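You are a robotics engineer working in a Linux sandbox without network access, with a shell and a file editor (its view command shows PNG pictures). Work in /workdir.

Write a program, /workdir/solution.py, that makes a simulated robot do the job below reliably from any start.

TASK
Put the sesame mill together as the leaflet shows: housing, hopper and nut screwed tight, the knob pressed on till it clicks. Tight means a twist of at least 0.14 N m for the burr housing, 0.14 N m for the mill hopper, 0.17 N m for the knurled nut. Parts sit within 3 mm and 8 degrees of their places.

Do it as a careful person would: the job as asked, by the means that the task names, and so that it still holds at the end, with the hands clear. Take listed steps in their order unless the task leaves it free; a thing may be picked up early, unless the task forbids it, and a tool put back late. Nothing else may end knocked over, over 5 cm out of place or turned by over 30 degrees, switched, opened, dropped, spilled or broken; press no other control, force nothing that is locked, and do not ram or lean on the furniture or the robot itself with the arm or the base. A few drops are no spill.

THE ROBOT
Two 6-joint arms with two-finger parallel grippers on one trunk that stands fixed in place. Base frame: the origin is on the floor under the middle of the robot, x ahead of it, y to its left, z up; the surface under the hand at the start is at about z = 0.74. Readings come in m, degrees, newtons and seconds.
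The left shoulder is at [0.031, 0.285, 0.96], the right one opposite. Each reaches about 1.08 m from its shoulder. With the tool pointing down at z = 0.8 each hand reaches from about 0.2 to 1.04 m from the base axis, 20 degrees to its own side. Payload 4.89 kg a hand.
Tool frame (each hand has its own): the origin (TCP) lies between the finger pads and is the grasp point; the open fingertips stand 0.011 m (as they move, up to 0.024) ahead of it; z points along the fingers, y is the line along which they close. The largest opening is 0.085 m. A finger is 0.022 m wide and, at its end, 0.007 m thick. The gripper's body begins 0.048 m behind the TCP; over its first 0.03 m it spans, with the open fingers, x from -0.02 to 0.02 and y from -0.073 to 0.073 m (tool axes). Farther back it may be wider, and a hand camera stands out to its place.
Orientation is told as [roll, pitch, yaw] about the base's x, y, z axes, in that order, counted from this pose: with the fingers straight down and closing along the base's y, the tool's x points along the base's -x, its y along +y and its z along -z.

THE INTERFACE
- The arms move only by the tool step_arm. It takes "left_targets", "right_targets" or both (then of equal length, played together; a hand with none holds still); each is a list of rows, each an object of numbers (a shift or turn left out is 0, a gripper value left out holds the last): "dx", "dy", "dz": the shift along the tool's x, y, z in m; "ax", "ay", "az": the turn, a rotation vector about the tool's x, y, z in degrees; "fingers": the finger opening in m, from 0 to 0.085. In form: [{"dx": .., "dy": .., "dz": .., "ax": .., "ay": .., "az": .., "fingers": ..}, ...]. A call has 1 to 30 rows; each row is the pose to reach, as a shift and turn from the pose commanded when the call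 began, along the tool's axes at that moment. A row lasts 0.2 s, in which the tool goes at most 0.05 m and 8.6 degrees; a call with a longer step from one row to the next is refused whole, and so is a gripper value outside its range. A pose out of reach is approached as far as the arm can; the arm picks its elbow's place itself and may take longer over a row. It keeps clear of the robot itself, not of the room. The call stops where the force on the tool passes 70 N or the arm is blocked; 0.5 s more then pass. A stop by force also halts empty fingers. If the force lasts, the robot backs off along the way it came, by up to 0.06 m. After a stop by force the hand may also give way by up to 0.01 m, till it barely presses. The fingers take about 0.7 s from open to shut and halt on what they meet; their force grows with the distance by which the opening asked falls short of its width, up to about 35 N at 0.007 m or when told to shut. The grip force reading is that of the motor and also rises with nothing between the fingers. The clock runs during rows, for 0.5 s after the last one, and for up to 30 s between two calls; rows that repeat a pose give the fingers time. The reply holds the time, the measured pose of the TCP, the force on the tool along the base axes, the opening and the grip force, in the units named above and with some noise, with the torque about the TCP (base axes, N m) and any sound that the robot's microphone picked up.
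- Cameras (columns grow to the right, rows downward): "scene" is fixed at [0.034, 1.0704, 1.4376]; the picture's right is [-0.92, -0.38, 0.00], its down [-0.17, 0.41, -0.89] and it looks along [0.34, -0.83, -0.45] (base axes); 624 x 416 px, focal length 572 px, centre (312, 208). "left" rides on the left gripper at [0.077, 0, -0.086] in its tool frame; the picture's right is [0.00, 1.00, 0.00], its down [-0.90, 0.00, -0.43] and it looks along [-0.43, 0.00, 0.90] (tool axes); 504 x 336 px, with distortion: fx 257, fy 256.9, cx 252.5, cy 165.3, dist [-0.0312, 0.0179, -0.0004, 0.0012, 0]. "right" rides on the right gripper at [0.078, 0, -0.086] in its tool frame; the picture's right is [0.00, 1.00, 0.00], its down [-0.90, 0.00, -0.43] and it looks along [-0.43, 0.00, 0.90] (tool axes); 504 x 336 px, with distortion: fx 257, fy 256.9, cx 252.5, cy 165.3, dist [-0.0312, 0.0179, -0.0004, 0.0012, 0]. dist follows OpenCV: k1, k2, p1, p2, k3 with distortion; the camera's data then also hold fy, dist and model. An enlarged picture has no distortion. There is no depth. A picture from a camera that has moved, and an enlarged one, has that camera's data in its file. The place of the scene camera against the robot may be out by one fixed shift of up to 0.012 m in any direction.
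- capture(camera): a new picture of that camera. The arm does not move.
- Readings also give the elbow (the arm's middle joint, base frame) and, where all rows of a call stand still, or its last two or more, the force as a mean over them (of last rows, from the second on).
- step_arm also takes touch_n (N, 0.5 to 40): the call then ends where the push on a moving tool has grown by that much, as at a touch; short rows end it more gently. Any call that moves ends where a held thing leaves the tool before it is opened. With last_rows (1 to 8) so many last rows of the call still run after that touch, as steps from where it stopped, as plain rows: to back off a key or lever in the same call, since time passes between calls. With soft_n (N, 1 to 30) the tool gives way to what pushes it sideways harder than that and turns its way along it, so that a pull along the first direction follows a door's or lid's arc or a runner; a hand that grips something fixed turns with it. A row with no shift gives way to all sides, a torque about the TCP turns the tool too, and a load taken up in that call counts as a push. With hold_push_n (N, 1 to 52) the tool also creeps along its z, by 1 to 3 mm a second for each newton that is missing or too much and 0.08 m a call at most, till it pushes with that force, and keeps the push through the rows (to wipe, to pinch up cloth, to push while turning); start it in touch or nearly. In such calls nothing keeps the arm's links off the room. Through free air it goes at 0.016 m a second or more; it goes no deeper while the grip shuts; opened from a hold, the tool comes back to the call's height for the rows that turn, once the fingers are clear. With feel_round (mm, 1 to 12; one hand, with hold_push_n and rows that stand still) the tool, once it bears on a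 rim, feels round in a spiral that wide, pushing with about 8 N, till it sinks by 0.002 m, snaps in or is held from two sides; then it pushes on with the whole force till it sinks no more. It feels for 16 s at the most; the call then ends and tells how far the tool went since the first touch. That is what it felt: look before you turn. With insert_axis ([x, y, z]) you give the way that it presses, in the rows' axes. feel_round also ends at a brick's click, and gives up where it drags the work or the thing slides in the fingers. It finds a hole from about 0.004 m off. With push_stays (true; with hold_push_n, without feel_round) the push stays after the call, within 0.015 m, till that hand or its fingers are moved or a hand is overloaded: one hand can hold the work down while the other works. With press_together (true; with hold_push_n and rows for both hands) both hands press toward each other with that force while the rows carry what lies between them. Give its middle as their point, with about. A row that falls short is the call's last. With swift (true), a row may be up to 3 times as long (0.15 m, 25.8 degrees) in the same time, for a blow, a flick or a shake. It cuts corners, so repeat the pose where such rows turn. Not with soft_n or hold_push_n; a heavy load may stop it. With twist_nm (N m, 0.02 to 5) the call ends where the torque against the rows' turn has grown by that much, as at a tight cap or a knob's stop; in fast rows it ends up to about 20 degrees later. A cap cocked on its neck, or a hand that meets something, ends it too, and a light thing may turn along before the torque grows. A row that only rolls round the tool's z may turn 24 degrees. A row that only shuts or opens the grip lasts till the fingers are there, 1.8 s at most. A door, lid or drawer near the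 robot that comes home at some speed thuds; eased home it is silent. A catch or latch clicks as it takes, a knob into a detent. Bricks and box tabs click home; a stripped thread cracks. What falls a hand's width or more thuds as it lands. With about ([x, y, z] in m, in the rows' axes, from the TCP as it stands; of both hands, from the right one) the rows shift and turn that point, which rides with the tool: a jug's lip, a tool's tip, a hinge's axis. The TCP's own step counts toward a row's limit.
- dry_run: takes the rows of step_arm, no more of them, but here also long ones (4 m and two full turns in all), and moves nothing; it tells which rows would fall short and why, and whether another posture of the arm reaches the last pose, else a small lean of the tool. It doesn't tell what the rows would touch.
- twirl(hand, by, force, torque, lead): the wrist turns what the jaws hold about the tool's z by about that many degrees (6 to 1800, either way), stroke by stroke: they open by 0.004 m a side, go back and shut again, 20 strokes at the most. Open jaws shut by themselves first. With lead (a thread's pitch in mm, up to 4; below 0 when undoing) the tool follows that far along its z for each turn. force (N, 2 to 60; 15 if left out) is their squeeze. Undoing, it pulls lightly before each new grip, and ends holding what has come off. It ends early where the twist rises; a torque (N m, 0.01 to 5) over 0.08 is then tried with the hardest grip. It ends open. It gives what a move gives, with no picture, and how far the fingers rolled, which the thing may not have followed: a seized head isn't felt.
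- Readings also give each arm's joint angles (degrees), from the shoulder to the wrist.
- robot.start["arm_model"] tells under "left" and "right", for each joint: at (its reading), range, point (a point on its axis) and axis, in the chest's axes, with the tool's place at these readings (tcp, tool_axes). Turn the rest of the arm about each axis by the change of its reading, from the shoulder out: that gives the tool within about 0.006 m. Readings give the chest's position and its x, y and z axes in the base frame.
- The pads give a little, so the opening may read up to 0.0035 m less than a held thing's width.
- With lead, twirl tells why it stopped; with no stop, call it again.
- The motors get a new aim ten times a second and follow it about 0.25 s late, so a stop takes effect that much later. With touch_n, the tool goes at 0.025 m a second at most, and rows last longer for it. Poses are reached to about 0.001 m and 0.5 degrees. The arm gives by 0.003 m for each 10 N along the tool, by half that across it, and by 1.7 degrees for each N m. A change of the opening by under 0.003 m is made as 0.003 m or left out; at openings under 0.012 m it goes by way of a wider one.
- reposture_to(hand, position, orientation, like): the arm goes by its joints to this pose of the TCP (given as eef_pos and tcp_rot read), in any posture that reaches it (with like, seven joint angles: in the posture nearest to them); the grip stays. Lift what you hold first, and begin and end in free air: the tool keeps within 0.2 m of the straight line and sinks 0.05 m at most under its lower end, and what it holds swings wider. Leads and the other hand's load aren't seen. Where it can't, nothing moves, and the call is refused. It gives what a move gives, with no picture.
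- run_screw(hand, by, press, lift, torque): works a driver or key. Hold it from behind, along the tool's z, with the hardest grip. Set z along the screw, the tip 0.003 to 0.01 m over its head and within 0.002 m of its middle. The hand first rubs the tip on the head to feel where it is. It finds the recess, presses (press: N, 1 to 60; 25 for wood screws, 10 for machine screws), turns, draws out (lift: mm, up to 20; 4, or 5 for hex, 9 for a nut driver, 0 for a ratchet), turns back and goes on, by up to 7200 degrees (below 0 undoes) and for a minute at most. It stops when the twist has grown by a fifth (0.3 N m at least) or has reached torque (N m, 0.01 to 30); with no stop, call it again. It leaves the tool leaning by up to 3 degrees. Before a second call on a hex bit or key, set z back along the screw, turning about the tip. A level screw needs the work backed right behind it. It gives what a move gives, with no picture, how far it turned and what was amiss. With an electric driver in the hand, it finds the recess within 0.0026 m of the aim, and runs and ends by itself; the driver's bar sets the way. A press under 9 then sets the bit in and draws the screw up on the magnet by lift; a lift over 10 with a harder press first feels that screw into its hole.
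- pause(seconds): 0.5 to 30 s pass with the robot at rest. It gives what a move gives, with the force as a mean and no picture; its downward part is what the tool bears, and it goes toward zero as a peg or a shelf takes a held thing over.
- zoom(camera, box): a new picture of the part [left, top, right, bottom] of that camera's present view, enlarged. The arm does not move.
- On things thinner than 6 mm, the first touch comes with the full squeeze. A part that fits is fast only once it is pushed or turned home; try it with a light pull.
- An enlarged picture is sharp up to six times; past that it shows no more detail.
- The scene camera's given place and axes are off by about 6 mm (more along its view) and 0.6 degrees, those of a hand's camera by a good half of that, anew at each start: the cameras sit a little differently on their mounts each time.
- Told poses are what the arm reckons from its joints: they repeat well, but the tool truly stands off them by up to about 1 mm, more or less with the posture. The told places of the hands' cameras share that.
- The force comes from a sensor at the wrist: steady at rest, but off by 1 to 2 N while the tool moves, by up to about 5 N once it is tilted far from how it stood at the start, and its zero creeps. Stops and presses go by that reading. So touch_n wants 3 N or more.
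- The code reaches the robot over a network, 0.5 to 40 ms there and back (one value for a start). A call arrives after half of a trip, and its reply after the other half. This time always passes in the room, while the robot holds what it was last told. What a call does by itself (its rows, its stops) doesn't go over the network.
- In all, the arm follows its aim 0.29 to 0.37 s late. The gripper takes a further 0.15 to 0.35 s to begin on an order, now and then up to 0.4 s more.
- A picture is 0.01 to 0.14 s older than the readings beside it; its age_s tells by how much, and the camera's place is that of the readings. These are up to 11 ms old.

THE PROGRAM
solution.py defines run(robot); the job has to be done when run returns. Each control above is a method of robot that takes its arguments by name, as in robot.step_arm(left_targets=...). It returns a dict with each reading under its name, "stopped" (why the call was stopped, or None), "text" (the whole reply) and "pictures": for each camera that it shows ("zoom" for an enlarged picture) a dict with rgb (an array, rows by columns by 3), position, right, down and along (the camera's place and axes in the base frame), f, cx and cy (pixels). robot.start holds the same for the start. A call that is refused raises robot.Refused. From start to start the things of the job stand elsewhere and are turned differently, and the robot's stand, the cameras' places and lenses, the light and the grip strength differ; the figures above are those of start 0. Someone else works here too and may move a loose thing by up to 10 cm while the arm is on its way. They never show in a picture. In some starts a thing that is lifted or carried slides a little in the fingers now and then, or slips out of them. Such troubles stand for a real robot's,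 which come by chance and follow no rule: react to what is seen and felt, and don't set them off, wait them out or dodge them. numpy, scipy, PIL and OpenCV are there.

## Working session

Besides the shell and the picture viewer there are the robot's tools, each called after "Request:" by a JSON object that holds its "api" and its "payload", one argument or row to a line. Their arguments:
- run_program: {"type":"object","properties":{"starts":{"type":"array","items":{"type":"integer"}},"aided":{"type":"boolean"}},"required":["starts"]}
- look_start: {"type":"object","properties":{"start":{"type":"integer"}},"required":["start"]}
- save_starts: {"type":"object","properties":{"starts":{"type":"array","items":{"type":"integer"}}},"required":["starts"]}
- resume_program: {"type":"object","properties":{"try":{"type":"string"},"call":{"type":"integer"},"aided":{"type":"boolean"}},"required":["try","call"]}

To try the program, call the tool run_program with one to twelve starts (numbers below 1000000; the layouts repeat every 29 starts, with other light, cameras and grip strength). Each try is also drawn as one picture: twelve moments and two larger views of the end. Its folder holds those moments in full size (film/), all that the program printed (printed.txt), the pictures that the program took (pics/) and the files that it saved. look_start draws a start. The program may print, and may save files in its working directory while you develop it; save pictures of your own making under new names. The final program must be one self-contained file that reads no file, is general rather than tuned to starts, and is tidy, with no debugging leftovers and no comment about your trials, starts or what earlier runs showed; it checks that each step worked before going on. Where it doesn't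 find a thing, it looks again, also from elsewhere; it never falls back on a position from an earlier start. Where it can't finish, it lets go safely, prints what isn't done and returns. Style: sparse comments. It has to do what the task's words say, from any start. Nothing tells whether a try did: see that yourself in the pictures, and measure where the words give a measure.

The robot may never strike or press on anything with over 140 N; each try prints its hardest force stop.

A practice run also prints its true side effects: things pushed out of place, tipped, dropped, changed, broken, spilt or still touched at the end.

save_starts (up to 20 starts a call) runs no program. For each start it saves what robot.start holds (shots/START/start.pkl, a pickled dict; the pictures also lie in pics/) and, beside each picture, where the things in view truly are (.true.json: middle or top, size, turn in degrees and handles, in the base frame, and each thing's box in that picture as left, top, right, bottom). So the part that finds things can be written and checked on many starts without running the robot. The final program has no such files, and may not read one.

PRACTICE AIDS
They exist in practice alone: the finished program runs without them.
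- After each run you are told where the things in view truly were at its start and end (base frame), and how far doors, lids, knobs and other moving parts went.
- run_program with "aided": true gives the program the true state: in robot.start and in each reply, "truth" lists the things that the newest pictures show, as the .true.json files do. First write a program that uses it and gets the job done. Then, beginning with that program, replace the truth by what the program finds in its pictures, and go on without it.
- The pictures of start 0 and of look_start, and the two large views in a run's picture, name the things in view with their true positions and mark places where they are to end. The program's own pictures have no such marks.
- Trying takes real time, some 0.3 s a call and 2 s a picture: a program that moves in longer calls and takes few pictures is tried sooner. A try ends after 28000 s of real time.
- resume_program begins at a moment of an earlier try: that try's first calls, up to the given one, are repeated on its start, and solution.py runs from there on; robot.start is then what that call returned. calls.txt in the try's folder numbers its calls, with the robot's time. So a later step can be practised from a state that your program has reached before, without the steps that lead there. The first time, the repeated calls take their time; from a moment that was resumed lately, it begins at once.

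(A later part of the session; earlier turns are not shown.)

```bash
cd /workdir && cat src/kin.py src/shapes.py
```

```text
import numpy as np
import cv2
from scipy.optimize import least_squares
from scipy.spatial.transform import Rotation

MM = 0.001
UP = np.array([0.0, 0.0, 1.0])
DOWN = np.diag([-1.0, 1.0, -1.0])


def unit(v):
    return v / np.maximum(np.linalg.norm(v, axis=-1, keepdims=True), 1e-12)


def spin(axis, degrees):
    return Rotation.from_rotvec(np.asarray(axis, float) * degrees, degrees=True).as_matrix()


def pose(position=(0, 0, 0), axes=np.eye(3)):
    T = np.eye(4)
    T[:3, :3], T[:3, 3] = axes, position
    return T


def inv(T):
    return pose(-T[:3, :3].T @ T[:3, 3], T[:3, :3].T)


def apply(T, points):
    return points @ T[:3, :3].T + T[:3, 3]


def shifted(T, by):
    return pose(T[:3, 3] + by, T[:3, :3])


def backed(T, by):
    return T @ pose((0, 0, -by))


def turned(T, centre, degrees):
    """A pose turned about the vertical through centre."""
    return pose(centre, spin(UP, degrees)) @ pose(-centre) @ T


def posture(tilt, heading):
    """Axes of a part whose top leans by tilt toward the heading."""
    return spin(UP, heading) @ spin([0, 1, 0], tilt)


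def yaw_of(T):
    return np.degrees(np.arctan2(T[1, 0], T[0, 0]))


def tilt_of(T):
    return angle(T[:3, 2], UP)


def wrap(degrees, period=360.0):
    return (degrees + period / 2) % period - period / 2


def angle(a, b):
    return np.degrees(np.arccos(np.clip(unit(a) @ unit(b), -1, 1)))


def turn_of(R):
    return Rotation.from_matrix(R).as_rotvec(degrees=True)


def between(A, B, share):
    return pose(A[:3, 3] + share * (B[:3, 3] - A[:3, 3]), A[:3, :3] @ spin(turn_of(A[:3, :3].T @ B[:3, :3]), share))


class Linkage:
    """Closed-form kinematics of one arm, elbow up, worked out for the left and mirrored for the right."""

    def __init__(self, model, chest):
        p = np.array(model['point']) + chest
        self.mirror = np.diag([1.0, np.sign(p[0, 1] - chest[1]), 1.0, 1.0])
        self.base = self.mirror[:3, :3] @ p[0]
        self.limits = np.array(model['range'])[[0, 1, 3, 4, 5, 6]]
        self.upper, self.fore, self.side, self.neck, self.tool = 0.425, 0.392, 0.134, 0.1, 0.242

    def solve(self, T):
        """Joint angles and the places of elbow and wrist joints; None if out of reach."""
        T = self.mirror @ T @ self.mirror
        d = T[:3, 2]
        third = T[:3, 3] - self.tool * d
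        v = third - self.base
        span = np.hypot(v[0], v[1])
        if span < self.side + 0.02:
            return None
        q1 = -np.arctan2(v[1], v[0]) - np.arcsin(self.side / span)
        ahead, across = np.array([np.cos(q1), -np.sin(q1), 0]), np.array([np.sin(q1), np.cos(q1), 0])
        w = unit(np.cross(d, across))
        second = third - self.neck * w
        first = second + self.side * across
        r, z = (first - self.base) @ ahead, first[2] - self.base[2]
        bend = (r * r + z * z - self.upper ** 2 - self.fore ** 2) / (2 * self.upper * self.fore)
        if abs(bend) > 1:
            return None
        q3 = np.arccos(bend)
        q2 = np.arctan2(r, z) - np.arctan2(self.fore * np.sin(q3), self.upper + self.fore * bend)
        q4 = q2 + q3 + np.arctan2(w[2], w @ ahead)
        q5 = np.arccos(-d @ across)
        q6 = np.arctan2(np.cross(w, T[:3, 0]) @ d, -w @ T[:3, 0])
        elbow = self.base + self.upper * (np.sin(q2) * ahead + np.cos(q2) * UP)
        return np.degrees([q1, q2, q3, q4, q5, q6]), np.array([elbow, first, second, third]) @ self.mirror[:3, :3]

    def slack(self, T):
        """Degrees to the nearest joint limit or singular posture."""
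        found = self.solve(T)
        if found is None:
            return -90.0
        q = found[0]
        return min((q - self.limits[:, 0]).min(), (self.limits[:, 1] - q).min(), q[2] - 12, q[4] - 14, 166 - q[4])

    def raised(self, T, height):
        """The pose lifted to that height, leaning outward if need be, or as near to it as the arm reaches."""
        across = unit(np.cross(T[:3, 3] - self.mirror[:3, :3] @ self.base, UP))
        lifted = (pose(T[:3, 3] + UP * lift, spin(across, lean) @ T[:3, :3]) for lift in np.arange(height - T[2, 3], 1e-4, -0.01) for lean in (0, 4, 8, 14))
        return next((P for P in lifted if self.slack(P) > 4), T)

    def polar(self, T):
        q = self.solve(T)[0]
        p = (self.mirror @ T)[:3, 3] - self.base
        return np.array([q[0], (spin(UP, q[0]) @ p)[0], p[2], q[3] - q[1] - q[2], q[4], q[5]])

    def from_polar(self, u):
        R = spin([0, 1, 0], -u[3]) @ spin([1, 0, 0], u[4] - 90) @ spin(UP, u[5]) @ DOWN
        swing = spin(UP, -u[0])
        p = self.base + swing @ [u[1], self.tool * R[1, 2] - self.side, u[2]]
        return self.mirror @ pose(p, swing @ R) @ self.mirror

    def arc(self, A, B):
        """A way from A to B that swings round the shoulder and unwinds the wrist."""
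        a, b = self.polar(A), self.polar(B)
        size = abs(b - a)
        n = int(max(np.linalg.norm(B[:3, 3] - A[:3, 3]) / 0.03, (size[0] + size[3:].sum()) / 10, 0)) + 1
        return [self.from_polar(a + (b - a) * k / n) for k in range(1, n)] + [B]


def outline(corners, closed=True, gap=1.0):
    """Points and tangents along a polyline."""
    corners = np.array(corners, float)
    ends = np.roll(corners, -1, 0)
    pieces = []
    for a, b in list(zip(corners, ends))[:None if closed else -1]:
        n = int(np.linalg.norm(b - a) / gap + 0.5) or 1
        pieces.append(np.c_[a + np.outer((np.arange(n) + 0.5) / n, b - a), np.tile(unit(b - a), (n, 1))])
    return np.vstack(pieces)


def loop(r, z, x=0.0, wave=0.0, lobes=0):
    a = np.linspace(0, 2 * np.pi, int(np.clip(4 * r + 12, 6 * lobes, 72)), endpoint=False)
    r = r + wave * np.cos(lobes * a)
    points = np.c_[x + r * np.cos(a), r * np.sin(a), z + 0 * a]
    return np.c_[points, unit(np.roll(points, -1, 0) - np.roll(points, 1, 0))]


def hexagon(flats, z):
    a = np.radians(np.arange(30, 390, 60))
    return outline(np.c_[np.c_[np.cos(a), np.sin(a)] * flats / np.sqrt(3), z + 0 * a], gap=0.7)


def both_ends(edges):
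    return np.vstack([edges, edges * [-1, -1, 1, -1, -1, 1]])


class Shape:
    """A turned part in mm: its half section (r, z) counter-clockwise, the circles that show, and its key edges."""

    def __init__(self, section, rims, keys=(), period=0, opaque=None, rounded=np.inf, lobed=False):
        self.section = np.array(section) * MM
        self.radius, self.height = self.section.max(0)
        self.middle = UP * self.height / 2
        self.reach = np.hypot(self.radius, self.height / 2)
        self.period, self.lobed = period, lobed
        scale = [MM] * 3 + [1] * 3
        self.rims = np.vstack([loop(r, z) for r, z in rims]) * scale
        self.keys = np.vstack([np.empty((0, 6)), *keys]) * scale
        filled = np.zeros((600, 300), np.uint8)
        for polygon in opaque or [section]:
            cv2.fillPoly(filled, [np.int32(np.round(np.array(polygon) * 5)) + [0, 10]], 1)
        self.filled = cv2.erode(filled, np.ones((5, 5), np.uint8)) > 0
        flanks = outline(self.section, gap=1.5 * MM)
        self.flanks = flanks[flanks[:, 3] > 0.2]
        self.skin = np.array([spin(UP, 137.5 * k) @ [r, 0, z] for k, (r, z, _, _) in enumerate(flanks) if r > 0.25 * self.radius])
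        self.bends = np.vstack([np.empty((0, 10))] + [
            np.c_[loop(*here) * scale, np.tile(np.r_[np.subtract(here, before), np.subtract(after, here)], (len(loop(*here)), 1))]
            for before, here, after in zip(section, section[1:], section[2:]) if here[1] >= rounded and after[1] > here[1]])

    def hides(self, points, eye):
        rays = unit(eye - points)
        nearest = ((self.middle - points) * rays).sum(1, keepdims=True)
        start = np.maximum(nearest - self.reach, 0)
        t = start + np.maximum(nearest + self.reach - start, 0) * np.linspace(0, 1, 40)
        x, y, z = (points[:, None, k] + t * rays[:, None, k] for k in range(3))
        rows = np.clip(z * 5000 + 10.5, 0, 599).astype(int)
        return self.filled[rows, np.minimum(np.hypot(x, y) * 5000 + 0.5, 299).astype(int)].any(1)

    def edges(self, eye, keyed):
        """Points and tangents of the edges seen from eye, all in the part's frame."""
        r, z, dr, dz = self.flanks.T
        c = (r + dr / dz * (eye[2] - z)) / max(np.hypot(*eye[:2]), 1e-6)
        r, z, dr, dz, c = np.tile(np.array([r, z, dr, dz, c])[:, abs(c) < 0.97], 2)
        a = np.arctan2(eye[1], eye[0]) + np.arccos(c) * np.repeat([1, -1], len(c) // 2)
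        sides = np.c_[r * np.cos(a), r * np.sin(a), z, dr * np.cos(a), dr * np.sin(a), dz]
        ray = eye - self.bends[:, :3]
        out = (ray[:, :2] * unit(self.bends[:, :2])).sum(1, keepdims=True)
        grazed = (out * self.bends[:, 7::2] - ray[:, 2:] * self.bends[:, 6::2]).prod(1) < 0
        found = self.keys if keyed and self.lobed else np.vstack([self.rims, sides, self.bends[grazed, :6]] + [self.keys] * keyed)
        return found[~self.hides(found[:, :3], eye)]


PIN = 68 * MM
SHAPES = {
    'cup': Shape(
        [(0, 0), (42.8, 0), (42.4, 6.5), (30.5, 14), (29, 38), (25.3, 38), (25.3, 45.2), (24.4, 46), (21, 46), (21, 8), (0, 8)],
        [(42.9, 0.5), (42.4, 6.5), (30.5, 14), (29, 38), (25.3, 45.2), (24.4, 46), (20.98, 46)]),
    'housing': Shape(
        [(25.7, 0), (29.2, 0), (28.8, 22), (25.3, 22), (25.3, 29.2), (24.4, 30), (21, 30), (21, 14.2), (16.5, 14.2),
         (16.5, 8), (25.7, 8)],
        [(29.2, 0), (29, 8), (28.8, 22), (25.3, 29.2), (24.4, 30), (21, 30), (16.5, 14.2), (16.5, 8), (7, 12.2), (4.2, 12.2)],
        [both_ends(outline([(20.5, s * 4.5, z), (24.2, s * 4.5, z)], False, 0.5)) for s in (-1, 1) for z in (22, 30)]
        + [both_ends(outline([(x, s * 4.5, 22), (x, s * 4.5, 29)], False)) for s in (-1, 1) for x in (20.5, 24.9)], 180),
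    'shaft': Shape(
        [(0, 0), (2, 0), (3, 1), (3, 11), (7, 11), (7, 13.7), (3.8, 13.7), (3.8, 93.5), (2.9, 96.5), (2.9, 106), (2, 107.5),
         (0, 107.5)],
        [(2, 0), (7, 11), (7, 13.7), (2, 107.5), (2.9, 106)], [hexagon(7, 93.5)], 60),
    'tip': Shape(
        [(0, 88), (3.5, 88), (3.5, 93.5), (2.9, 96.5), (2.9, 106), (2, 107.5), (0, 107.5)], [(2, 107.5), (2.9, 106)], [hexagon(7, 93.5)], 60),
    'cone': Shape(
        [(4, 0), (12, 0), (12, 1.5), (8.9, 12.9), (8.7, 25.3), (8, 26.3), (4, 26.3)], [(12.4, 1.5), (9, 25.3), (4.05, 26.3)],
        [hexagon(7.7, 26.3), loop(9, 25.3, wave=-0.5, lobes=6), loop(9.3, 12.9, wave=-0.5, lobes=6), loop(12.4, 1.5, wave=0.45, lobes=12)],
        60, lobed=True),
    'ring': Shape(
        [(13.5, 0), (20.4, 0), (20.4, 24), (17, 24)], [(20.4, 0), (20.3, 24), (16.95, 24), (13.5, 0)],
        [both_ends(outline([(20.3, -3, z), (24.3, -3, z), (24.3, 3, z), (20.3, 3, z)], False, 0.6)) for z in (9, 15)], 180),
    'sleeve': Shape(
        [(4.4, 0), (7.5, 0), (7.5, 45), (4.4, 45)], [(7.4, 0), (7.3, 45), (4.9, 45), (4.9, 0)]),
    'hopper': Shape(
        [(25.7, 0), (29.2, 0), (29, 49.4), (28.2, 50), (25.7, 50)],
        [(29.2, 0), (29.2, 7), (29, 49.5), (25.7, 50), (25.7, 19.2), (25.7, 16.4), (18, 19.2), (18, 16.4)],
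        opaque=[[(25.7, 0), (29.2, 0), (29.2, 7), (25.7, 7)], [(18, 16.4), (25.7, 16.4), (25.7, 19.2), (18, 19.2)]]),
    'lid': Shape(
        [(8, 0), (24, 0), (25.2, 1.2), (25.2, 7), (29, 7), (29, 15.4), (27.5, 17), (8, 17)],
        [(24, 0), (29, 7), (29, 15.4), (27.5, 17), (8, 17), (8, 0)]),
    'crank': Shape(
        [(4, 0), (9.5, 0), (9.5, 12.3), (4, 12.3)], [(9.5, 0), (9.5, 12.3), (4.05, 12.3)],
        [hexagon(7.7, 12.3), loop(2.6, 17.5, 68),
         outline([(11, -5.75, 3.5), (73.3, -5.75, 3.5), (73.3, 5.75, 3.5), (11, 5.75, 3.5)], False, 1.5)], 360),
    'nut': Shape(
        [(3, 0), (7.5, 0), (12, 3.7), (12, 13.3), (11, 15.1), (0, 16.6), (0, 13), (3, 13)],
        [(12.1, 3.7), (12.1, 13.3), (11, 15.1), (7.5, 0), (3.5, 0)]),
    'knob': Shape(
        [(3.2, 0), (7.8, 0), (11.1, 12), (11.8, 16), (12, 24), (9, 28.3), (5, 29.5), (0, 30), (0, 15), (3.2, 15)],
        [(7.8, 0), (4, 0)], rounded=5),
}


def tip(opening):
    """How far the fingertips stand ahead of the TCP."""
    return np.interp(opening, [0, 0.012, 0.024, 0.04, 0.058, 0.07, 0.085], [24, 24.2, 23.7, 22.3, 19.3, 15.9, 10.7]) * MM


def finger_boxes(opening):
    """Low and high corners of pads and knuckles in the tool's frame."""
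    y, z = opening / 2, tip(opening)
    boxes = np.array([[(-0.011, y, z - 0.038), (0.011, y + 0.007, z)],
                      [(-0.008, y, z - 0.038), (0.008, y + 0.014, z - 0.009)],
                      [(-0.019, y + 0.001, -0.06), (0.019, y + 0.018, z - 0.038)],
                      [(-0.014, y, -0.08), (0.014, 0.058 + 0.35 * y, z - 0.046)]])
    return np.vstack([boxes, np.sort(boxes * [1, -1, 1], 1)])
```

```bash
cd /workdir && cat src/vision.py src/hand.py
```

```text
class Shot:
    """A picture with the pose of its camera, and of the tool whose fingers may be in the way."""

    def __init__(self, picture, camera, tool, opening):
        self.f, self.centre = picture['f'], np.array([picture['cx'], picture['cy']])
        self.rgb = picture['rgb']
        if np.any(picture.get('dist', 0)):
            matrix = np.array([[self.f, 0, picture['cx']], [0, picture['fy'], picture['cy']], [0, 0, 1]])
            self.rgb = cv2.undistort(self.rgb, matrix, np.array(picture['dist'], float))
        self.camera, self.tool, self.opening = camera, tool, opening
        self.size = np.array(self.rgb.shape[1::-1])
        self.cache = {}

    @property
    def eye(self):
        return self.camera[:3, 3]

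    def project(self, points):
        q = (points - self.eye) @ self.camera[:3, :3]
        return self.centre + self.f * q[..., :2] / np.maximum(q[..., 2:], 0.01)

    def on_level(self, pixels, z):
        rays = np.insert((pixels - self.centre) / self.f, 2, 1, -1) @ self.camera[:3, :3].T
        return self.eye + rays * (z - self.eye[2]) / np.minimum(rays[..., 2:], -1e-3)

    def scale(self, point):
        return self.f / np.linalg.norm(point - self.eye)

    def behind_fingers(self, points):
        eye = apply(inv(self.tool), self.eye)
        rays = apply(inv(self.tool), points) - eye + 1e-9
        t = (finger_boxes(self.opening)[:, :, None] - eye) / rays
        enter = t.min(1).max(-1)
        return ((enter < t.max(1).min(-1)) & (enter < 0.995)).any(0)

    def shows(self, points):
        pixels = self.project(points)
        return ((pixels > 3) & (pixels < self.size - 4)).all(-1) & ~self.behind_fingers(points)

    def smooth(self, blur):
        if blur not in self.cache:
            self.cache[blur] = cv2.GaussianBlur(self.rgb.astype(np.float32), (0, 0), blur)
        return self.cache[blur]

    def grain(self, blur):
        """Edge direction as a doubled angle; its length nears 1 on clear edges."""
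        if ('grain', blur) not in self.cache:
            gx, gy = (cv2.Sobel(self.smooth(blur), -1, *order, scale=0.125) for order in ((1, 0), (0, 1)))
            xx, yy, xy = (gx * gx).sum(2), (gy * gy).sum(2), (gx * gy).sum(2)
            self.cache['grain', blur] = np.dstack([xx - yy, 2 * xy]) / (xx + yy + (5 / blur) ** 2)[..., None]
        return self.cache['grain', blur]

    def edges(self, shape, T, keyed=False, others=()):
        """The visible edge points of a part at pose T, their pixels and their normals in the picture."""
        local = shape.edges(apply(inv(T), self.eye), keyed)
        points, tangents = apply(T, local[:, :3]), local[:, 3:] @ T[:3, :3].T
        seen = self.shows(points)
        for other, at in others:
            seen &= ~other.hides(apply(inv(at), points), apply(inv(at), self.eye))
        return self.traced(points[seen], tangents[seen])

    def traced(self, points, tangents):
        pixels = self.project(points)
        return points, pixels, unit(self.project(points + tangents * 1e-4) - pixels)[:, ::-1] * [1, -1]

    def agreement(self, pixels, normals, blur):
        """Per point, how well the picture shows an edge with this normal, from -1 to 1."""
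        doubled = np.stack([normals[..., 0] ** 2 - normals[..., 1] ** 2, 2 * normals[..., 0] * normals[..., 1]], -1)
        return (sample(self.grain(blur), pixels) * doubled).sum(-1)

    def edge_offsets(self, pixels, normals, spread):
        """Distance along each normal to the likeliest edge, and how clear that edge is."""
        pitch = max(0.6, spread / 4)
        steps = np.arange(-11, 12) * pitch
        colours = sample(self.smooth(1 if spread < 5 else 2), pixels[:, None] + steps[:, None] * normals[:, None])
        slope = np.linalg.norm(colours[:, 2:] - colours[:, :-2], axis=2)
        before, here, after = slope[:, :-2], slope[:, 1:-1], slope[:, 2:]
        merit = np.sqrt(here) * np.exp(-0.5 * (steps[2:-2] / spread) ** 2) * ((here >= before) & (here > after))
        best = np.arange(len(pixels)), merit.argmax(1)
        a, b, c = before[best], here[best], after[best]
        offsets = steps[2:-2][best[1]] + pitch * np.clip(0.5 * (a - c) / np.minimum(a - 2 * b + c, -1e-6), -0.5, 0.5)
        return offsets, (merit[best] > 0) * b * b / (b * b + 60 * pitch ** 2)


def sample(image, pixels):
    if pixels.size == 0:
        return np.zeros(pixels.shape[:-1] + image.shape[2:])
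    grid = np.float32(pixels.reshape(len(pixels), -1, 2))
    return cv2.remap(image, grid, None, cv2.INTER_LINEAR).reshape(pixels.shape[:-1] + image.shape[2:])


def match(shape, T, shots, keyed=False, others=(), blur=1):
    values = np.concatenate([s.agreement(*s.edges(shape, T, keyed, others)[1:], blur) for s in shots])
    return values.sum() / (len(values) + 10)


def fit(shape, start, shots, slack, keyed=False, others=(), spreads=(2, 1.2, 0.7, 0.4, 0.3, 0.25), frame=np.eye(3), pivot=None):
    """Pull a part's pose onto the edges in the pictures; slack is the expected error along and about frame, in mm and degrees."""
    weight = np.diag(1 / (np.array(slack) * np.repeat([MM, np.pi / 180], 3)) ** 2)
    pivot = shape.middle if pivot is None else pivot
    T, moved = start, np.zeros(6)
    for spread in spreads:
        centre = apply(T, pivot)
        rows, gaps, trust = [], [], []
        for shot in shots:
            points, pixels, normals = shot.edges(shape, T, keyed, others)
            scale = shot.scale(centre)
            offsets, clear = shot.edge_offsets(pixels, normals, max(spread * MM * scale, 1.2))
            push = np.stack([((shot.project(points + 1e-4 * axis) - pixels) * normals).sum(1) for axis in frame.T], 1) * 1e4
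            rows.append(np.c_[push, np.cross((points - centre) @ frame, push)] / scale)
            gaps.append(offsets / scale)
            trust.append(clear)
        rows, gaps, trust = np.vstack(rows), np.concatenate(gaps), np.concatenate(trust)
        step, noise = np.zeros(6), spread * MM
        for _ in range(4):
            w = trust / (1 + ((gaps - rows @ step) / (0.6 * noise)) ** 2) / noise ** 2
            step = np.linalg.solve(rows.T * w @ rows + weight, rows.T * w @ gaps - weight @ moved)
        moved += step
        R = spin(frame @ step[3:], 180 / np.pi) @ T[:3, :3]
        T = pose(centre + frame @ step[:3] - R @ pivot, R)
    return T


def slide(shape, T, shots, radius, step=0.8 * MM, keyed=False, others=()):
    """Try a pose at all level shifts within radius; returns the best match and the pose there."""
    ticks = np.arange(-int(radius / step), int(radius / step) + 1) * step
    shifts = np.stack(np.meshgrid(ticks, ticks, [0]), -1).reshape(-1, 1, 3)
    values, count = np.zeros(len(shifts)), 10
    for shot in shots:
        points, _, normals = shot.edges(shape, T, keyed, others)
        every = len(points) // 100 + 1
        blur = max(round(0.6 * step * shot.scale(T[:3, 3])), 1)
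        values += shot.agreement(shot.project(points[::every] + shifts), normals[::every], blur).sum(1)
        count += len(points[::every])
    return values.max() / count, shifted(T, shifts[values.argmax(), 0])


def find_key(shape, T, shots, others=()):
    """Turn a part about its axis to where its slots, lugs, hexagon or arm show best."""
    turns = np.arange(-shape.period / 2, shape.period / 2, 1.5)
    values = np.zeros(len(turns))
    for k, turn in enumerate(turns):
        at = T @ pose(axes=spin(UP, turn))
        points, tangents = apply(at, shape.keys[:, :3]), shape.keys[:, 3:] @ at[:3, :3].T
        for shot in shots:
            seen = shot.shows(points)
            for other, place in [(shape, at), *others]:
                seen &= ~other.hides(apply(inv(place), points), apply(inv(place), shot.eye))
            values[k] += shot.agreement(*shot.traced(points[seen], tangents[seen])[1:], 1).sum()
    values = sum(np.roll(values, k) * w for k, w in zip(range(-2, 3), (1, 2, 3, 2, 1)))
    return T @ pose(axes=spin(UP, turns[values.argmax()]))


class Failure(Exception):
    """A step that did not work."""


class Dropped(Failure):
    """The held part has left the fingers."""


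class Hand:
    """One arm with its gripper and camera."""

    def __init__(self, robot, name):
        self.robot, self.name = robot, name
        self.side = 1 if name == 'left' else -1
        self.links = Linkage(robot.start['arm_model'][name], np.array(robot.start['chest position']))
        self.read(robot.start)
        self.aim = self.now
        picture = robot.start['pictures'][name]
        self.mount = inv(self.now) @ pose(picture['position'], camera_axes(picture))
        self.lens = picture['f'], np.array([picture['cx'], picture['cy']]), np.array(picture['rgb'].shape[1::-1])
        self.misfit = np.zeros(6)
        self.part, self.held = None, np.eye(4)
        self.snapped = False

    def read(self, reply):
        position, turns, self.force, self.torque, opening = (
            np.array(reply[f'{self.name}_{key}'], float) for key in ('eef_pos', 'tcp_rot', 'wrist_force', 'torque', 'gripper_width'))
        self.now = pose(position, Rotation.from_euler('xyz', turns, degrees=True).as_matrix() @ DOWN)
        self.opening = float(opening)

    @property
    def yaw(self):
        return yaw_of(self.now @ pose(axes=DOWN))

    @property
    def load(self):
        return self.now @ self.held

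    def follow(self, path, fingers=None, pace=1.0, rest=0, **options):
        """Moves through the poses; returns why it was stopped, or None."""
        steps, A = [], self.aim
        for B in path:
            turn = turn_of(A[:3, :3].T @ B[:3, :3])
            most = 22 if np.hypot(*turn[:2]) < 1e-3 and np.allclose(A[:3, 3], B[:3, 3], atol=1e-6) else 8.4
            n = int(max(np.linalg.norm(B[:3, 3] - A[:3, 3]) / 0.045, np.linalg.norm(turn) / most) / pace) + 1
            steps += [between(A, B, (k + 1) / n) for k in range(n)]
            A = B
        steps += [A] * rest
        for first in range(0, len(steps), 30):
            rows = []
            for B in steps[first:first + 30]:
                step = inv(self.aim) @ B
                rows.append(dict(zip(('dx', 'dy', 'dz', 'ax', 'ay', 'az'), np.r_[step[:3, 3], turn_of(step[:3, :3])].tolist())))
                if fingers is not None:
                    rows[-1]['fingers'] = float(np.clip(fingers, 0, 0.085))
            reply = self.robot.step_arm(**{f'{self.name}_targets': rows}, **options)
            self.read(reply)
            self.snapped |= any(line.startswith('heard') and ('snap' in line or 'click' in line) for line in reply['text'].splitlines())
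            stopped = reply['stopped']
            astray = stopped or 'hold_push_n' in options or np.linalg.norm(self.now[:3, 3] - B[:3, 3]) > 0.004
            self.aim = self.now if astray else B
            if stopped and self.part and 'left the tool' in stopped:
                raise Dropped(f'the {self.part} slipped out')
            if stopped:
                return stopped
        return None

    def grip(self, opening):
        self.follow([self.aim], opening)

    def push(self, force, rows=3):
        self.follow([self.aim] * rows, hold_push_n=force)

    def ease(self):
        """Takes off a push, whose aim lies deeper than the tool by the arm's give."""
        if self.force[2] > 4:
            self.follow([backed(self.aim, self.force[2] * 0.45 * MM)], rest=1)
            self.aim = self.now

    def settle(self, B):
        """Takes out the small error that a move leaves."""
        for _ in range(3):
            error = inv(self.now) @ B
            if np.linalg.norm(error[:3, 3]) < 0.25 * MM and np.linalg.norm(turn_of(error[:3, :3])) < 0.25:
                break
            self.aim = self.now
            self.follow([B], rest=1)
        self.aim = B

    def camera(self, tool):
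        return tool @ self.mount @ pose(self.misfit[:3], spin(self.misfit[3:], 180 / np.pi))

    def viewpoint(self, point, axes, distance, above=18):
        """The tool pose with these axes from which the point shows that many degrees above the picture's middle."""
        camera = self.camera(pose(axes=axes))
        ray = camera[:3, :3] @ [0, -np.sin(np.radians(above)), np.cos(np.radians(above))]
        return pose(point - distance * ray - camera[:3, 3], axes)

    def shoot(self, point=None, radius=None):
        """A whole picture, or an enlarged one of a ball round the point."""
        if point is None:
            picture = self.robot.capture(camera=self.name)['pictures'][self.name]
        else:
            f, centre, size = self.lens
            q = apply(inv(self.camera(self.now)), point)
            half = np.clip(f * radius * np.linalg.norm(q) / q[2] ** 2, size[1] / 12, size[1] / 2.2) * size / size[1]
            middle = np.clip(centre + f * q[:2] / max(q[2], 0.01), half, size - half)
            box = np.round(np.r_[middle - half, middle + half]).astype(int).tolist()
            picture = self.robot.zoom(camera=self.name, box=box)['pictures']['zoom']
        tool = pose(self.now[:3, 3], camera_axes(picture) @ self.mount[:3, :3].T)
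        return Shot(picture, self.camera(tool), tool, self.opening)


def camera_axes(picture):
    return Rotation.from_matrix(np.column_stack([picture['right'], picture['down'], picture['along']])).as_matrix()


def facing(yaw=0.0, pitch=0.0):
    """Tool axes: pointing down, pitched toward the camera's side by so many degrees, then turned about the vertical."""
    return spin(UP, yaw) @ spin([0, 1, 0], -pitch) @ DOWN
```

```bash
cd /workdir && cat src/survey.py src/scene.py src/search.py
```

```text
CELL = 0.0025
CELLS = np.stack(np.meshgrid(np.arange(0.12, 1.12, CELL), np.arange(-0.72, 0.72, CELL), [0], indexing='ij'), -1)[:, :, 0]
# log lightness, red and blue of each part against the table's grey
TONES = {
    'cup': (-0.2, -0.18, -0.06), 'housing': (0, 0.02, -0.04), 'shaft': (0, 0.08, -0.15), 'cone': (0.27, 0.02, -0.05),
    'ring': (0.25, 0.02, -0.05), 'sleeve': (-0.8, 0.09, -0.07), 'hopper': (0, 0.06, -0.13), 'lid': (0, 0.24, -0.26),
    'crank': (0.1, 0.05, -0.1), 'nut': (0, 0.15, -0.85), 'knob': (-0.1, 0.3, -0.33)}


def tone(rgb):
    logs = np.log(rgb + 5)
    return np.stack([logs[..., 1], logs[..., 0] - logs[..., 1], logs[..., 2] - logs[..., 1]], -1)


class Chart:
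    """The table from above, pieced together from wide shots."""

    def __init__(self, shots, table):
        self.shots, self.cells = shots, CELLS + UP * (table + 0.008)
        weights, tones, corners = [], [], []
        for shot in shots:
            seen = np.uint8(shot.shows(self.cells[::4, ::4].reshape(-1, 3))).reshape(self.cells[::4, ::4].shape[:2])
            seen = cv2.resize(cv2.erode(seen, np.ones((3, 3), np.uint8)), self.cells.shape[1::-1]) > 0
            distance = np.linalg.norm(self.cells - shot.eye, axis=-1)
            seen &= distance < 0.7
            pixels = shot.project(self.cells)
            seen_tones = tone(sample(shot.smooth(1), pixels))
            plain = seen_tones[seen]
            greyness = plain @ [-0.5, -2, 2]
            shot.grey = np.median(plain[greyness >= np.percentile(greyness, 70)], 0)
            grain, spread = shot.grain(1), 0.009 * shot.f / (shot.eye[2] - table)
            corner = cv2.GaussianBlur(np.linalg.norm(grain, axis=2), (0, 0), spread)
            corner -= np.linalg.norm(cv2.GaussianBlur(grain, (0, 0), spread), axis=2)
            weights.append(seen / distance ** 4)
            tones.append(seen_tones - shot.grey)
            corners.append(np.log(sample(corner, pixels) + 0.02))
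        weights = np.array(weights) / (np.sum(weights, 0) + 1e-9)
        self.tones = np.float32((np.array(tones) * weights[..., None]).sum(0))
        self.corners = np.float32(np.exp((np.array(corners) * weights).sum(0)) * (weights.sum(0) > 0.5))

    def stamp(self, image, patches, yaws, allowed):
        """The level pose at which patches (x, y, half sizes, weight) sum up most of the image."""
        ticks = np.arange(-0.27, 0.271, CELL)
        around = np.stack(np.meshgrid(ticks, ticks, [0], indexing='ij'), -1)[:, :, 0]
        found = []
        for yaw in yaws:
            local = (around @ spin(UP, yaw))[..., :2]
            kernel = sum(weight * np.clip((half - abs(local - at)) / CELL + 0.5, 0, 1).prod(-1) for at, half, weight in patches)
            response = np.where(allowed, cv2.filter2D(image, -1, np.float32(kernel), borderType=cv2.BORDER_CONSTANT), -np.inf)
            found.append((response.max(), pose(CELLS.reshape(-1, 3)[response.argmax()], spin(UP, yaw))))
        return max(found, key=lambda f: f[0])[1]

    def board(self, side):
        wood = np.clip(self.tones[..., 1] - self.tones[..., 2], 0.05, 0.25)
        inner, edge, outer = (np.array(BOARD[:2]) + by for by in (-0.02, 0, 0.018))
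        patches = [((0, 0), inner, -1), ((0, 0), edge, 2), ((0, 0), outer, -1)]
        return self.stamp(wood, patches, np.arange(-45, 45, 1.5), side * CELLS[..., 1] > 0.1)

    def leaflet(self, cup):
        """The middle of the leaflet's lower edge."""
        blue = self.tones[..., 0] + self.tones[..., 2]
        step = np.clip(np.roll(blue, -3, 0) - np.roll(blue, 3, 0), 0.05, 0.3) - 0.05
        patches = [((0, 0), (0.005, 0.21), 2), ((0, 0), (0.005, 0.26), -1)]
        ahead = CELLS - cup
        return self.stamp(step, patches, np.arange(-24, 25, 1.5), (abs(ahead[..., 0] - 0.19) < 0.13) & (abs(ahead[..., 1]) < 0.25))

    def spots(self, allowed, most):
        """Places with edges in all directions, the clearest first."""
        smooth = cv2.GaussianBlur(self.corners, (0, 0), 0.005 / CELL)
        peaks = (smooth >= cv2.dilate(smooth, np.ones((15, 15), np.uint8))) & (smooth > 0.12) & allowed
        return self.cells[peaks][np.argsort(-smooth[peaks])[:most]]

    def nearest(self, point, count=3):
        shots = [shot for shot in self.shots if shot.shows(point + np.array([[0, 0, 0], [0, 0, 0.03]])).all()]
        return sorted(shots, key=lambda shot: np.linalg.norm(shot.eye - point))[:count]


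def likeness(name, T, shots):
    """How well the colour at that pose suits the part, up to 1."""
    shape, seen = SHAPES[name], [np.empty((0, 3))]
    for shot in shots:
        points = apply(T, shape.skin[~shape.hides(shape.skin, apply(inv(T), shot.eye))])
        seen.append(tone(sample(shot.smooth(1), shot.project(points[shot.shows(points)]))) - shot.grey)
    seen = np.vstack(seen)
    return np.exp(-(((np.median(seen, 0) - TONES[name]) / [1.0, 0.25, 0.5]) ** 2).sum()) if len(seen) else 0.0


BOARD = 0.14, 0.13, 0.009


class Solid:
    """A box, or with two half sizes a cylinder, round the origin of T."""

    def __init__(self, T, *half):
        self.back, self.half = inv(T), np.array(half)

    def distance(self, points):
        q = apply(self.back, points)
        if len(self.half) == 2:
            q = np.c_[np.hypot(q[:, 0], q[:, 1]), q[:, 2]]
        q = abs(q) - self.half


def solids_of(name, T):
    shape = SHAPES[name]
    if name == 'cup':
        return [Solid(T @ pose((0, 0, 0.006)), 0.043, 0.006), Solid(T @ pose(shape.middle), 0.03, 0.023)]
    if name == 'shaft':
        return [Solid(T @ pose(shape.middle), 0.004, shape.height / 2), Solid(T @ pose((0, 0, 0.012)), 0.007, 0.002)]
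    found = [Solid(T @ pose(shape.middle), shape.radius, shape.height / 2)]
    if name == 'ring':
        found.append(Solid(T @ pose(shape.middle), 0.0243, 0.003, 0.003))
    if name == 'crank':
        found += [Solid(T @ pose((0.04, 0, 0.002)), 0.034, 0.006, 0.002), Solid(T @ pose((PIN, 0, 0.01)), 0.003, 0.008)]
    return found


def hull(opening):
    """Balls (x, y, z, r) that fill out the gripper and its camera, in the tool's frame."""
    balls = []
    for low, high in [*finger_boxes(opening), [(-0.02, -0.04, -0.08), (0.02, 0.04, -0.048)]]:
        ticks = [np.linspace(a, b, int((b - a) / 0.009) + 2) for a, b in zip(low, high)]
        balls.append(np.stack(np.meshgrid(*ticks, [0]), -1).reshape(-1, 4))
    body = [(0, 0, z, 0.04) for z in np.arange(-0.11, -0.24, -0.025)]
    return np.vstack(balls + body + [(0.08, 0, -0.096, 0.024), (0.055, 0, -0.115, 0.018)])


def points_of(name, T):
    """Points all over a part at pose T."""
    shape = SHAPES[name]
    return apply(T, np.vstack([shape.rims[::4, :3], shape.keys[::4, :3], shape.skin, np.outer(np.linspace(0, 2, 12), shape.middle)]))


class Scene:
    """Where things are, and how to move among them."""

    def __init__(self, robot):
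        self.hands = self.left, self.right = Hand(robot, 'left'), Hand(robot, 'right')
        self.table = 0.74
        self.parts = {}
        self.boards = []
        # till the table has been charted, anything as tall as the shaft may stand anywhere
        self.fixtures = [self.blanket(0.11)]

    def blanket(self, height):
        return Solid(pose((0, 0, self.table + height - 1)), 3, 3, 1)

    def floors(self):
        return [self.blanket(0)] + [Solid(pose((x, y, self.table), spin(UP, yaw)), *BOARD) for x, y, yaw in self.boards]

    def things(self, without=None):
        return self.fixtures + [solid for name, T in self.parts.items() if name != without for solid in solids_of(name, T)]

    def levels(self, point, margin=0.0):
        """The heights of table and boards within margin of a point."""
        gap = min((np.max(abs(apply(board.back, point)[:2]) - BOARD[:2]) for board in self.floors()[1:]), default=1)
        return [self.table] * bool(gap >= -margin) + [self.table + BOARD[2]] * bool(gap < margin)

    def body(self, hand, opening=None):
        balls = hull(hand.opening if opening is None else opening)
        if hand.part:
            balls = np.vstack([balls, np.insert(points_of(hand.part, hand.held), 3, 0.002, 1)])
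        return balls

    def room(self, hand, poses, balls, solids):
        """The least gap between the arm and the solids over these poses; below 0 where one is out of reach."""
        if min(hand.links.slack(T) for T in poses) < 2:
            return -1.0
        points, radii = [], []
        for T in poses:
            elbow, *wrist = hand.links.solve(T)[1]
            points += [apply(T, balls[:, :3]), wrist, np.linspace(elbow, wrist[0], 6)]
            radii += [balls[:, 3], [0.06] * 3, [0.05] * 6]
        points, radii = np.vstack(points), np.concatenate(radii)
        return min((solid.distance(points) - radii).min() for solid in solids)

    def clear(self, hand, T):
        return self.room(hand, [T], self.body(hand), self.things() + [self.blanket(0.03)]) > 0.015

    def route(self, hand, A, B, opening=None):
        """The lowest clear way from A to B: up, across and down."""
        balls, solids = self.body(hand, opening), self.things() + [self.blanket(0.022 if hand.part else 0.047)]
        for height in np.arange(min(A[2, 3], B[2, 3]), self.table + 0.5, 0.015):
            a, b = hand.links.raised(A, height), hand.links.raised(B, height)
            if self.room(hand, [a, b], balls, solids) > 0.014:
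                way = [hand.links.raised(T, height) for T in hand.links.arc(a, b)]
                if self.room(hand, way, balls, solids) > 0.014:
                    return [a] * 3 * (a is not A) + way + [b, B] * (b is not B)
        raise Failure(f'the {hand.name} arm finds no clear way')

    def travel(self, hand, B, opening=None):
        if opening is None and np.allclose(hand.aim, B, atol=0.001):
            return
        stopped = hand.follow(self.route(hand, hand.aim, B, opening), opening, rest=2)
        if stopped or np.linalg.norm(hand.now[:3, 3] - B[:3, 3]) > 0.015:
            raise Failure(f'the {hand.name} arm did not arrive ({stopped or "out of reach"})')

    def park(self, hand):
        self.travel(hand, pose((0.42, hand.side * 0.55, self.table + 0.33), DOWN))

    def other(self, hand):
        return self.right if hand is self.left else self.left


# the tilts at which a loose part comes to rest, the small ones on a board's edge
TILTS = {
    'cup': (0,), 'housing': (0, 11, 22), 'shaft': (0,), 'cone': (0,), 'ring': (0, 12, 24), 'sleeve': (0, 90), 'hopper': (0, 11, 22),
    'lid': (0, 11, 22), 'crank': (0,), 'nut': (0,), 'knob': (0, 56, 83)}

# yaw, pitch, distance and angle above the picture's middle; the first six within reach are used
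CALIBRATION_VIEWS = ((0, 28, 0.25, 10), (0, 0, 0.2, 22), (-90, 0, 0.205, 0), (-90, 0, 0.2, 22), (90, 0, 0.205, 0), (90, 0, 0.2, 22),
                     (0, 15, 0.2, 22), (45, 20, 0.22, 15), (-45, 20, 0.22, 15), (0, 10, 0.22, 0), (-60, 20, 0.24, 0), (60, 20, 0.24, 0))


def middle_of(name, T):
    return apply(T, SHAPES[name].middle)


def best_of(scored):
    return max(scored, key=lambda entry: entry[0])


class Search(Scene):
    """Finding and measuring the parts with the hands' cameras."""

    def calibrate(self, hand):
        """Learns how the camera sits on its mount from views of the cup's mouth; this also gives the table's height."""
        cup = SHAPES['cup']
        mouth = loop(20.98, 46) * ([MM] * 3 + [1] * 3)
        seen = []
        self.park(self.other(hand))
        for yaw, pitch, distance, above in CALIBRATION_VIEWS:
            top = apply(self.parts['cup'], UP * cup.height)
            view = hand.viewpoint(top, facing(yaw, pitch), distance, above)
            if len(seen) == 6 or not self.clear(hand, view):
                continue
            self.travel(hand, view)
            shot = hand.shoot(top, 0.04 if seen else 0.055)
            starts = (shifted(self.parts['cup'], unit(shot.eye - top) * nearer * MM) for nearer in range(-15, 16, 5))
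            poses = (fit(cup, slide(cup, T, [shot], 0.022, 0.001)[1], [shot], [3, 3, 3, 0.5, 0.5, 1]) for T in starts)
            quality, T = best_of((match(cup, T, [shot]), T) for T in poses)
            note('calibrate', 'cup', [shot], T, 'match %.2f' % quality, quality > 0.5)  # DEV
            if quality < 0.35:
                raise Failure('the cup is not where it was')
            if not seen:
                self.parts['cup'] = pose((*T[:2, 3], self.table))
            points = apply(T, mouth[:, :3])
            _, pixels, normals = shot.traced(points[shot.shows(points)], mouth[shot.shows(points), 3:])
            offsets, clear = shot.edge_offsets(pixels, normals, 2.5)
            seen.append((shot, (pixels + normals * offsets[:, None])[clear > 0.3]))

        def gaps(x):
            hand.misfit = x[:6] * MM
            found = [x[:6] * 0.03, [0.1 * (x[8] - top[2] / MM)]]
            for shot, pixels in seen:
                shot.camera = hand.camera(shot.tool)
                found.append(np.linalg.norm(shot.on_level(pixels, x[8] * MM)[:, :2] / MM - x[6:8], axis=1) - 20.98)
            return np.concatenate(found)

        best = least_squares(gaps, np.r_[hand.misfit, top] / MM, loss='soft_l1', f_scale=0.15)
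        print('calibrate', hand.name, len(seen), best.x.round(2), round(np.percentile(abs(gaps(best.x)), 90), 3))  # DEV
        if np.percentile(abs(gaps(best.x)), 90) > 0.6 or len(seen) < 4:
            hand.misfit = np.zeros(6)
            raise Failure(f'the views of the {hand.name} camera do not agree')
        self.parts['cup'] = pose(best.x[6:] * MM - UP * cup.height)
        self.table = self.parts['cup'][2, 3]

    def survey(self, ahead, aside):
        """Wide shots from high up, in rows that end well short of the wall behind the leaflet."""
        farthest = max(self.parts['cup'][0, 3] + 0.2 if 'cup' in self.parts else 0, 0.62)
        shots = []
        for hand in sorted(self.hands, key=lambda hand: hand.side * hand.aim[1, 3]):
            for x in np.arange(0.27 + ahead, min(farthest, 0.85), 0.14)[::-1 if hand.aim[0, 3] > 0.45 else 1]:
                view = pose((x, hand.side * aside, self.table + 0.32), DOWN)
                if self.clear(hand, view):
                    self.travel(hand, view)
                    shots.append(hand.shoot())
        note('survey', '', shots, None, quiet=True)  # DEV
        return Chart(shots, self.table)

    def furnish(self, chart):
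        """Takes the boards, the leaflet and the wall from the chart."""
        self.boards = [(*B[:2, 3], yaw_of(B)) for B in map(chart.board, (1, -1))]
        edge = shifted(chart.leaflet(self.parts['cup'][:3, 3]), UP * self.table)
        self.fixtures = [Solid(edge @ pose(axes=posture(36, 0)) @ pose((0.1, 0, 0.165)), 0.1, 0.21, 0.165),
                         Solid(pose((edge[0, 3] + 1.27, 0, 1)), 1, 3, 3)]
        print('boards', np.round(self.boards, 3).tolist(), 'leaflet', ptxt(edge))  # DEV

    def guesses(self, name, middle, rough=False):
        """Poses in which a loose part may rest with its middle over that point."""
        shape, found = SHAPES[name], []
        r, z = (shape.section - [0, shape.height / 2]).T
        levels = self.levels(middle, 0 if rough else 0.03)
        for tilt in TILTS[name]:
            if rough and 0 < tilt < 60:
                continue
            height = (r * np.sin(np.radians(tilt)) - z * np.cos(np.radians(tilt))).max()
            step = 10 if name == 'crank' else 360 if tilt == 0 else 30 if tilt < 40 or rough and name == 'knob' else 15
            for level in [self.table + 0.019] + levels * (not rough) if name == 'crank' else [self.table] if 0 < tilt < 60 else levels:
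                found += [pose((*middle[:2], level + height), posture(tilt, heading)) @ pose(-shape.middle) for heading in range(0, 360, step)]
        return found

    def near(self, name, point):
        return [(SHAPES[other], T) for other, T in self.parts.items() if other != name and np.linalg.norm(T[:2, 3] - point[:2]) < 0.09]

    def candidates(self, name, shot, middle, radius, step, count):
        """The poses round a point that suit an enlarged picture best."""
        shape, keyed, others = SHAPES[name], name == 'crank', self.near(name, middle)
        tried = sorted((slide(shape, T, [shot], radius, step, keyed, others) for T in self.guesses(name, middle)), key=lambda t: -t[0])
        return [fit(shape, T, [shot], [3, 3, 3, 6, 6, 6], keyed, others) for _, T in tried[:count]]

    def taken(self, name, T):
        """Whether a known part is in the way of this pose."""
        points = points_of(name, T)
        return any(solid.distance(points).min() < -0.003 for other, at in self.parts.items() for solid in solids_of(other, at))

    def leads(self, chart, names):
        """Likely poses of the parts in the wide shots, the likeliest first."""
        found = []
        leaflet = self.fixtures[0].distance(chart.cells.reshape(-1, 3) + UP * 0.05).reshape(chart.corners.shape) < 0.03
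        for spot in chart.spots(~leaflet | (not self.boards), 48):
            shots = chart.nearest(spot)
            for name in names * bool(shots):
                shape = SHAPES[name]
                radius = max(0.014 + 0.7 * shape.radius, 0.02)
                value, T = best_of(slide(shape, T, shots, radius, 0.002, name == 'crank') for T in self.guesses(name, spot, True))
                found.append((value * likeness(name, T, shots), name, T))
        return [lead[1:] for lead in sorted(found, key=lambda lead: -lead[0]) if lead[0] > 0.08]

    def glance(self, chart, point, names):
        """Enlarges a place from the nearest survey pose; returns the merit, name and pose of the part that suits it best."""
        wide = chart.nearest(point)
        hand = self.left if wide[0].tool[1, 3] > 0 else self.right
        self.travel(hand, wide[0].tool)
        shot = hand.shoot(point, 0.07 if {'shaft', 'crank'} & set(names) else 0.05)
        scored = [(match(SHAPES[name], T, [shot], name == 'crank', self.near(name, point)) * np.sqrt(likeness(name, T, wide)), name, T)
                  for name in names for T in self.candidates(name, shot, point, 0.018, 0.0015, 3) if not self.taken(name, T)]
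        merit, name, T = best_of(scored + [(0, None, None)])
        note('glance', name, [shot], T, '%.2f | ' % merit + ' '.join('%s %.2f' % (n, max([s[0] for s in scored if s[1] == n] + [0])) for n in names if n != name))  # DEV
        return merit, name, T

    def find(self, names):
        """Searches the table for those of the parts whose places are not known, if need be again from elsewhere."""
        for ahead, aside in ((0, 0.27), (0.06, 0.42), (0.03, 0.2)):
            missing = [name for name in names if name not in self.parts]
            if not missing:
                return
            chart = self.survey(ahead, aside)
            if 'cup' in self.parts and not self.boards:
                self.furnish(chart)
            looks = []
            for name, T in self.leads(chart, missing):
                point = middle_of(name, T)
                if name in self.parts or self.taken(name, T) or not chart.nearest(point) or len(looks) > 2 * len(missing) + 6:
                    continue
                if any(np.linalg.norm(point - before) < 0.012 for before in looks):
                    continue
                looks.append(point)
                merit, name, T = self.glance(chart, point, [name for name in missing if name not in self.parts])
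                if merit > 0.36:
                    self.parts[name] = pose((*T[:2, 3], self.table)) if name == 'cup' else T

    def view_from_above(self, hand, point, distance, above=18):
        views = (hand.viewpoint(point, facing(yaw * hand.side, pitch), distance + more, above)
                 for more in (0, 0.04, 0.1) for pitch in (0, 15, -15) for yaw in (0, 45, -45, 90, -90, 135, -135))
        for view in views:
            if self.clear(hand, view):
                return view
        raise Failure(f'the {hand.name} arm cannot look there')

    def locate(self, hand, name):
        """Measures a part from two sides of the place where it was last seen."""
        shape, before, keyed = SHAPES[name], self.parts[name], name == 'crank'
        middle, others = middle_of(name, before), self.near(name, before[:3, 3])
        top = middle + UP * shape.height / 2 * abs(before[2, 2])
        self.travel(hand, self.view_from_above(hand, top, 0.165))
        shots = [hand.shoot(top if name == 'shaft' else middle, 0.06 if keyed else (0.012 if name == 'shaft' else shape.reach) + 0.012)]
        poses = self.candidates(name, shots[0], middle, 0.012, 0.0008, 8)
        self.travel(hand, self.view_from_above(hand, middle, 0.19 + (shape.height / 2 if name == 'shaft' else 0), -3))
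        shots.append(hand.shoot(middle, 0.06 if keyed else shape.reach + 0.008))
        poses = [fit(shape, T, shots, [3, 3, 5, 6, 6, 6], keyed, others) for T in poses]
        T = max(poses, key=lambda T: match(shape, T, shots, keyed, others))
        free = T  # DEV
        if tilt_of(T) < 4:
            T = fit(shape, pose(middle_of(name, T) - shape.middle, spin(UP, yaw_of(T))), shots, [2, 2, 2, 0.01, 0.01, 1], keyed, others)
        if shape.period:
            T = fit(shape, find_key(shape, T, shots, others), shots, [1, 1, 1, 0.01, 0.01, 3], True, others, (0.7, 0.4, 0.3), T[:3, :3])
        quality = [match(shape, T, [shot], True, others) for shot in shots]
        note('locate', name, shots, T, 'match %.2f %.2f free %s' % (*quality, ptxt(free)))  # DEV
        self.parts[name] = T
        if min(quality) < 0.33:
            del self.parts[name]
            raise Failure(f'the {name} is not where it was')
```

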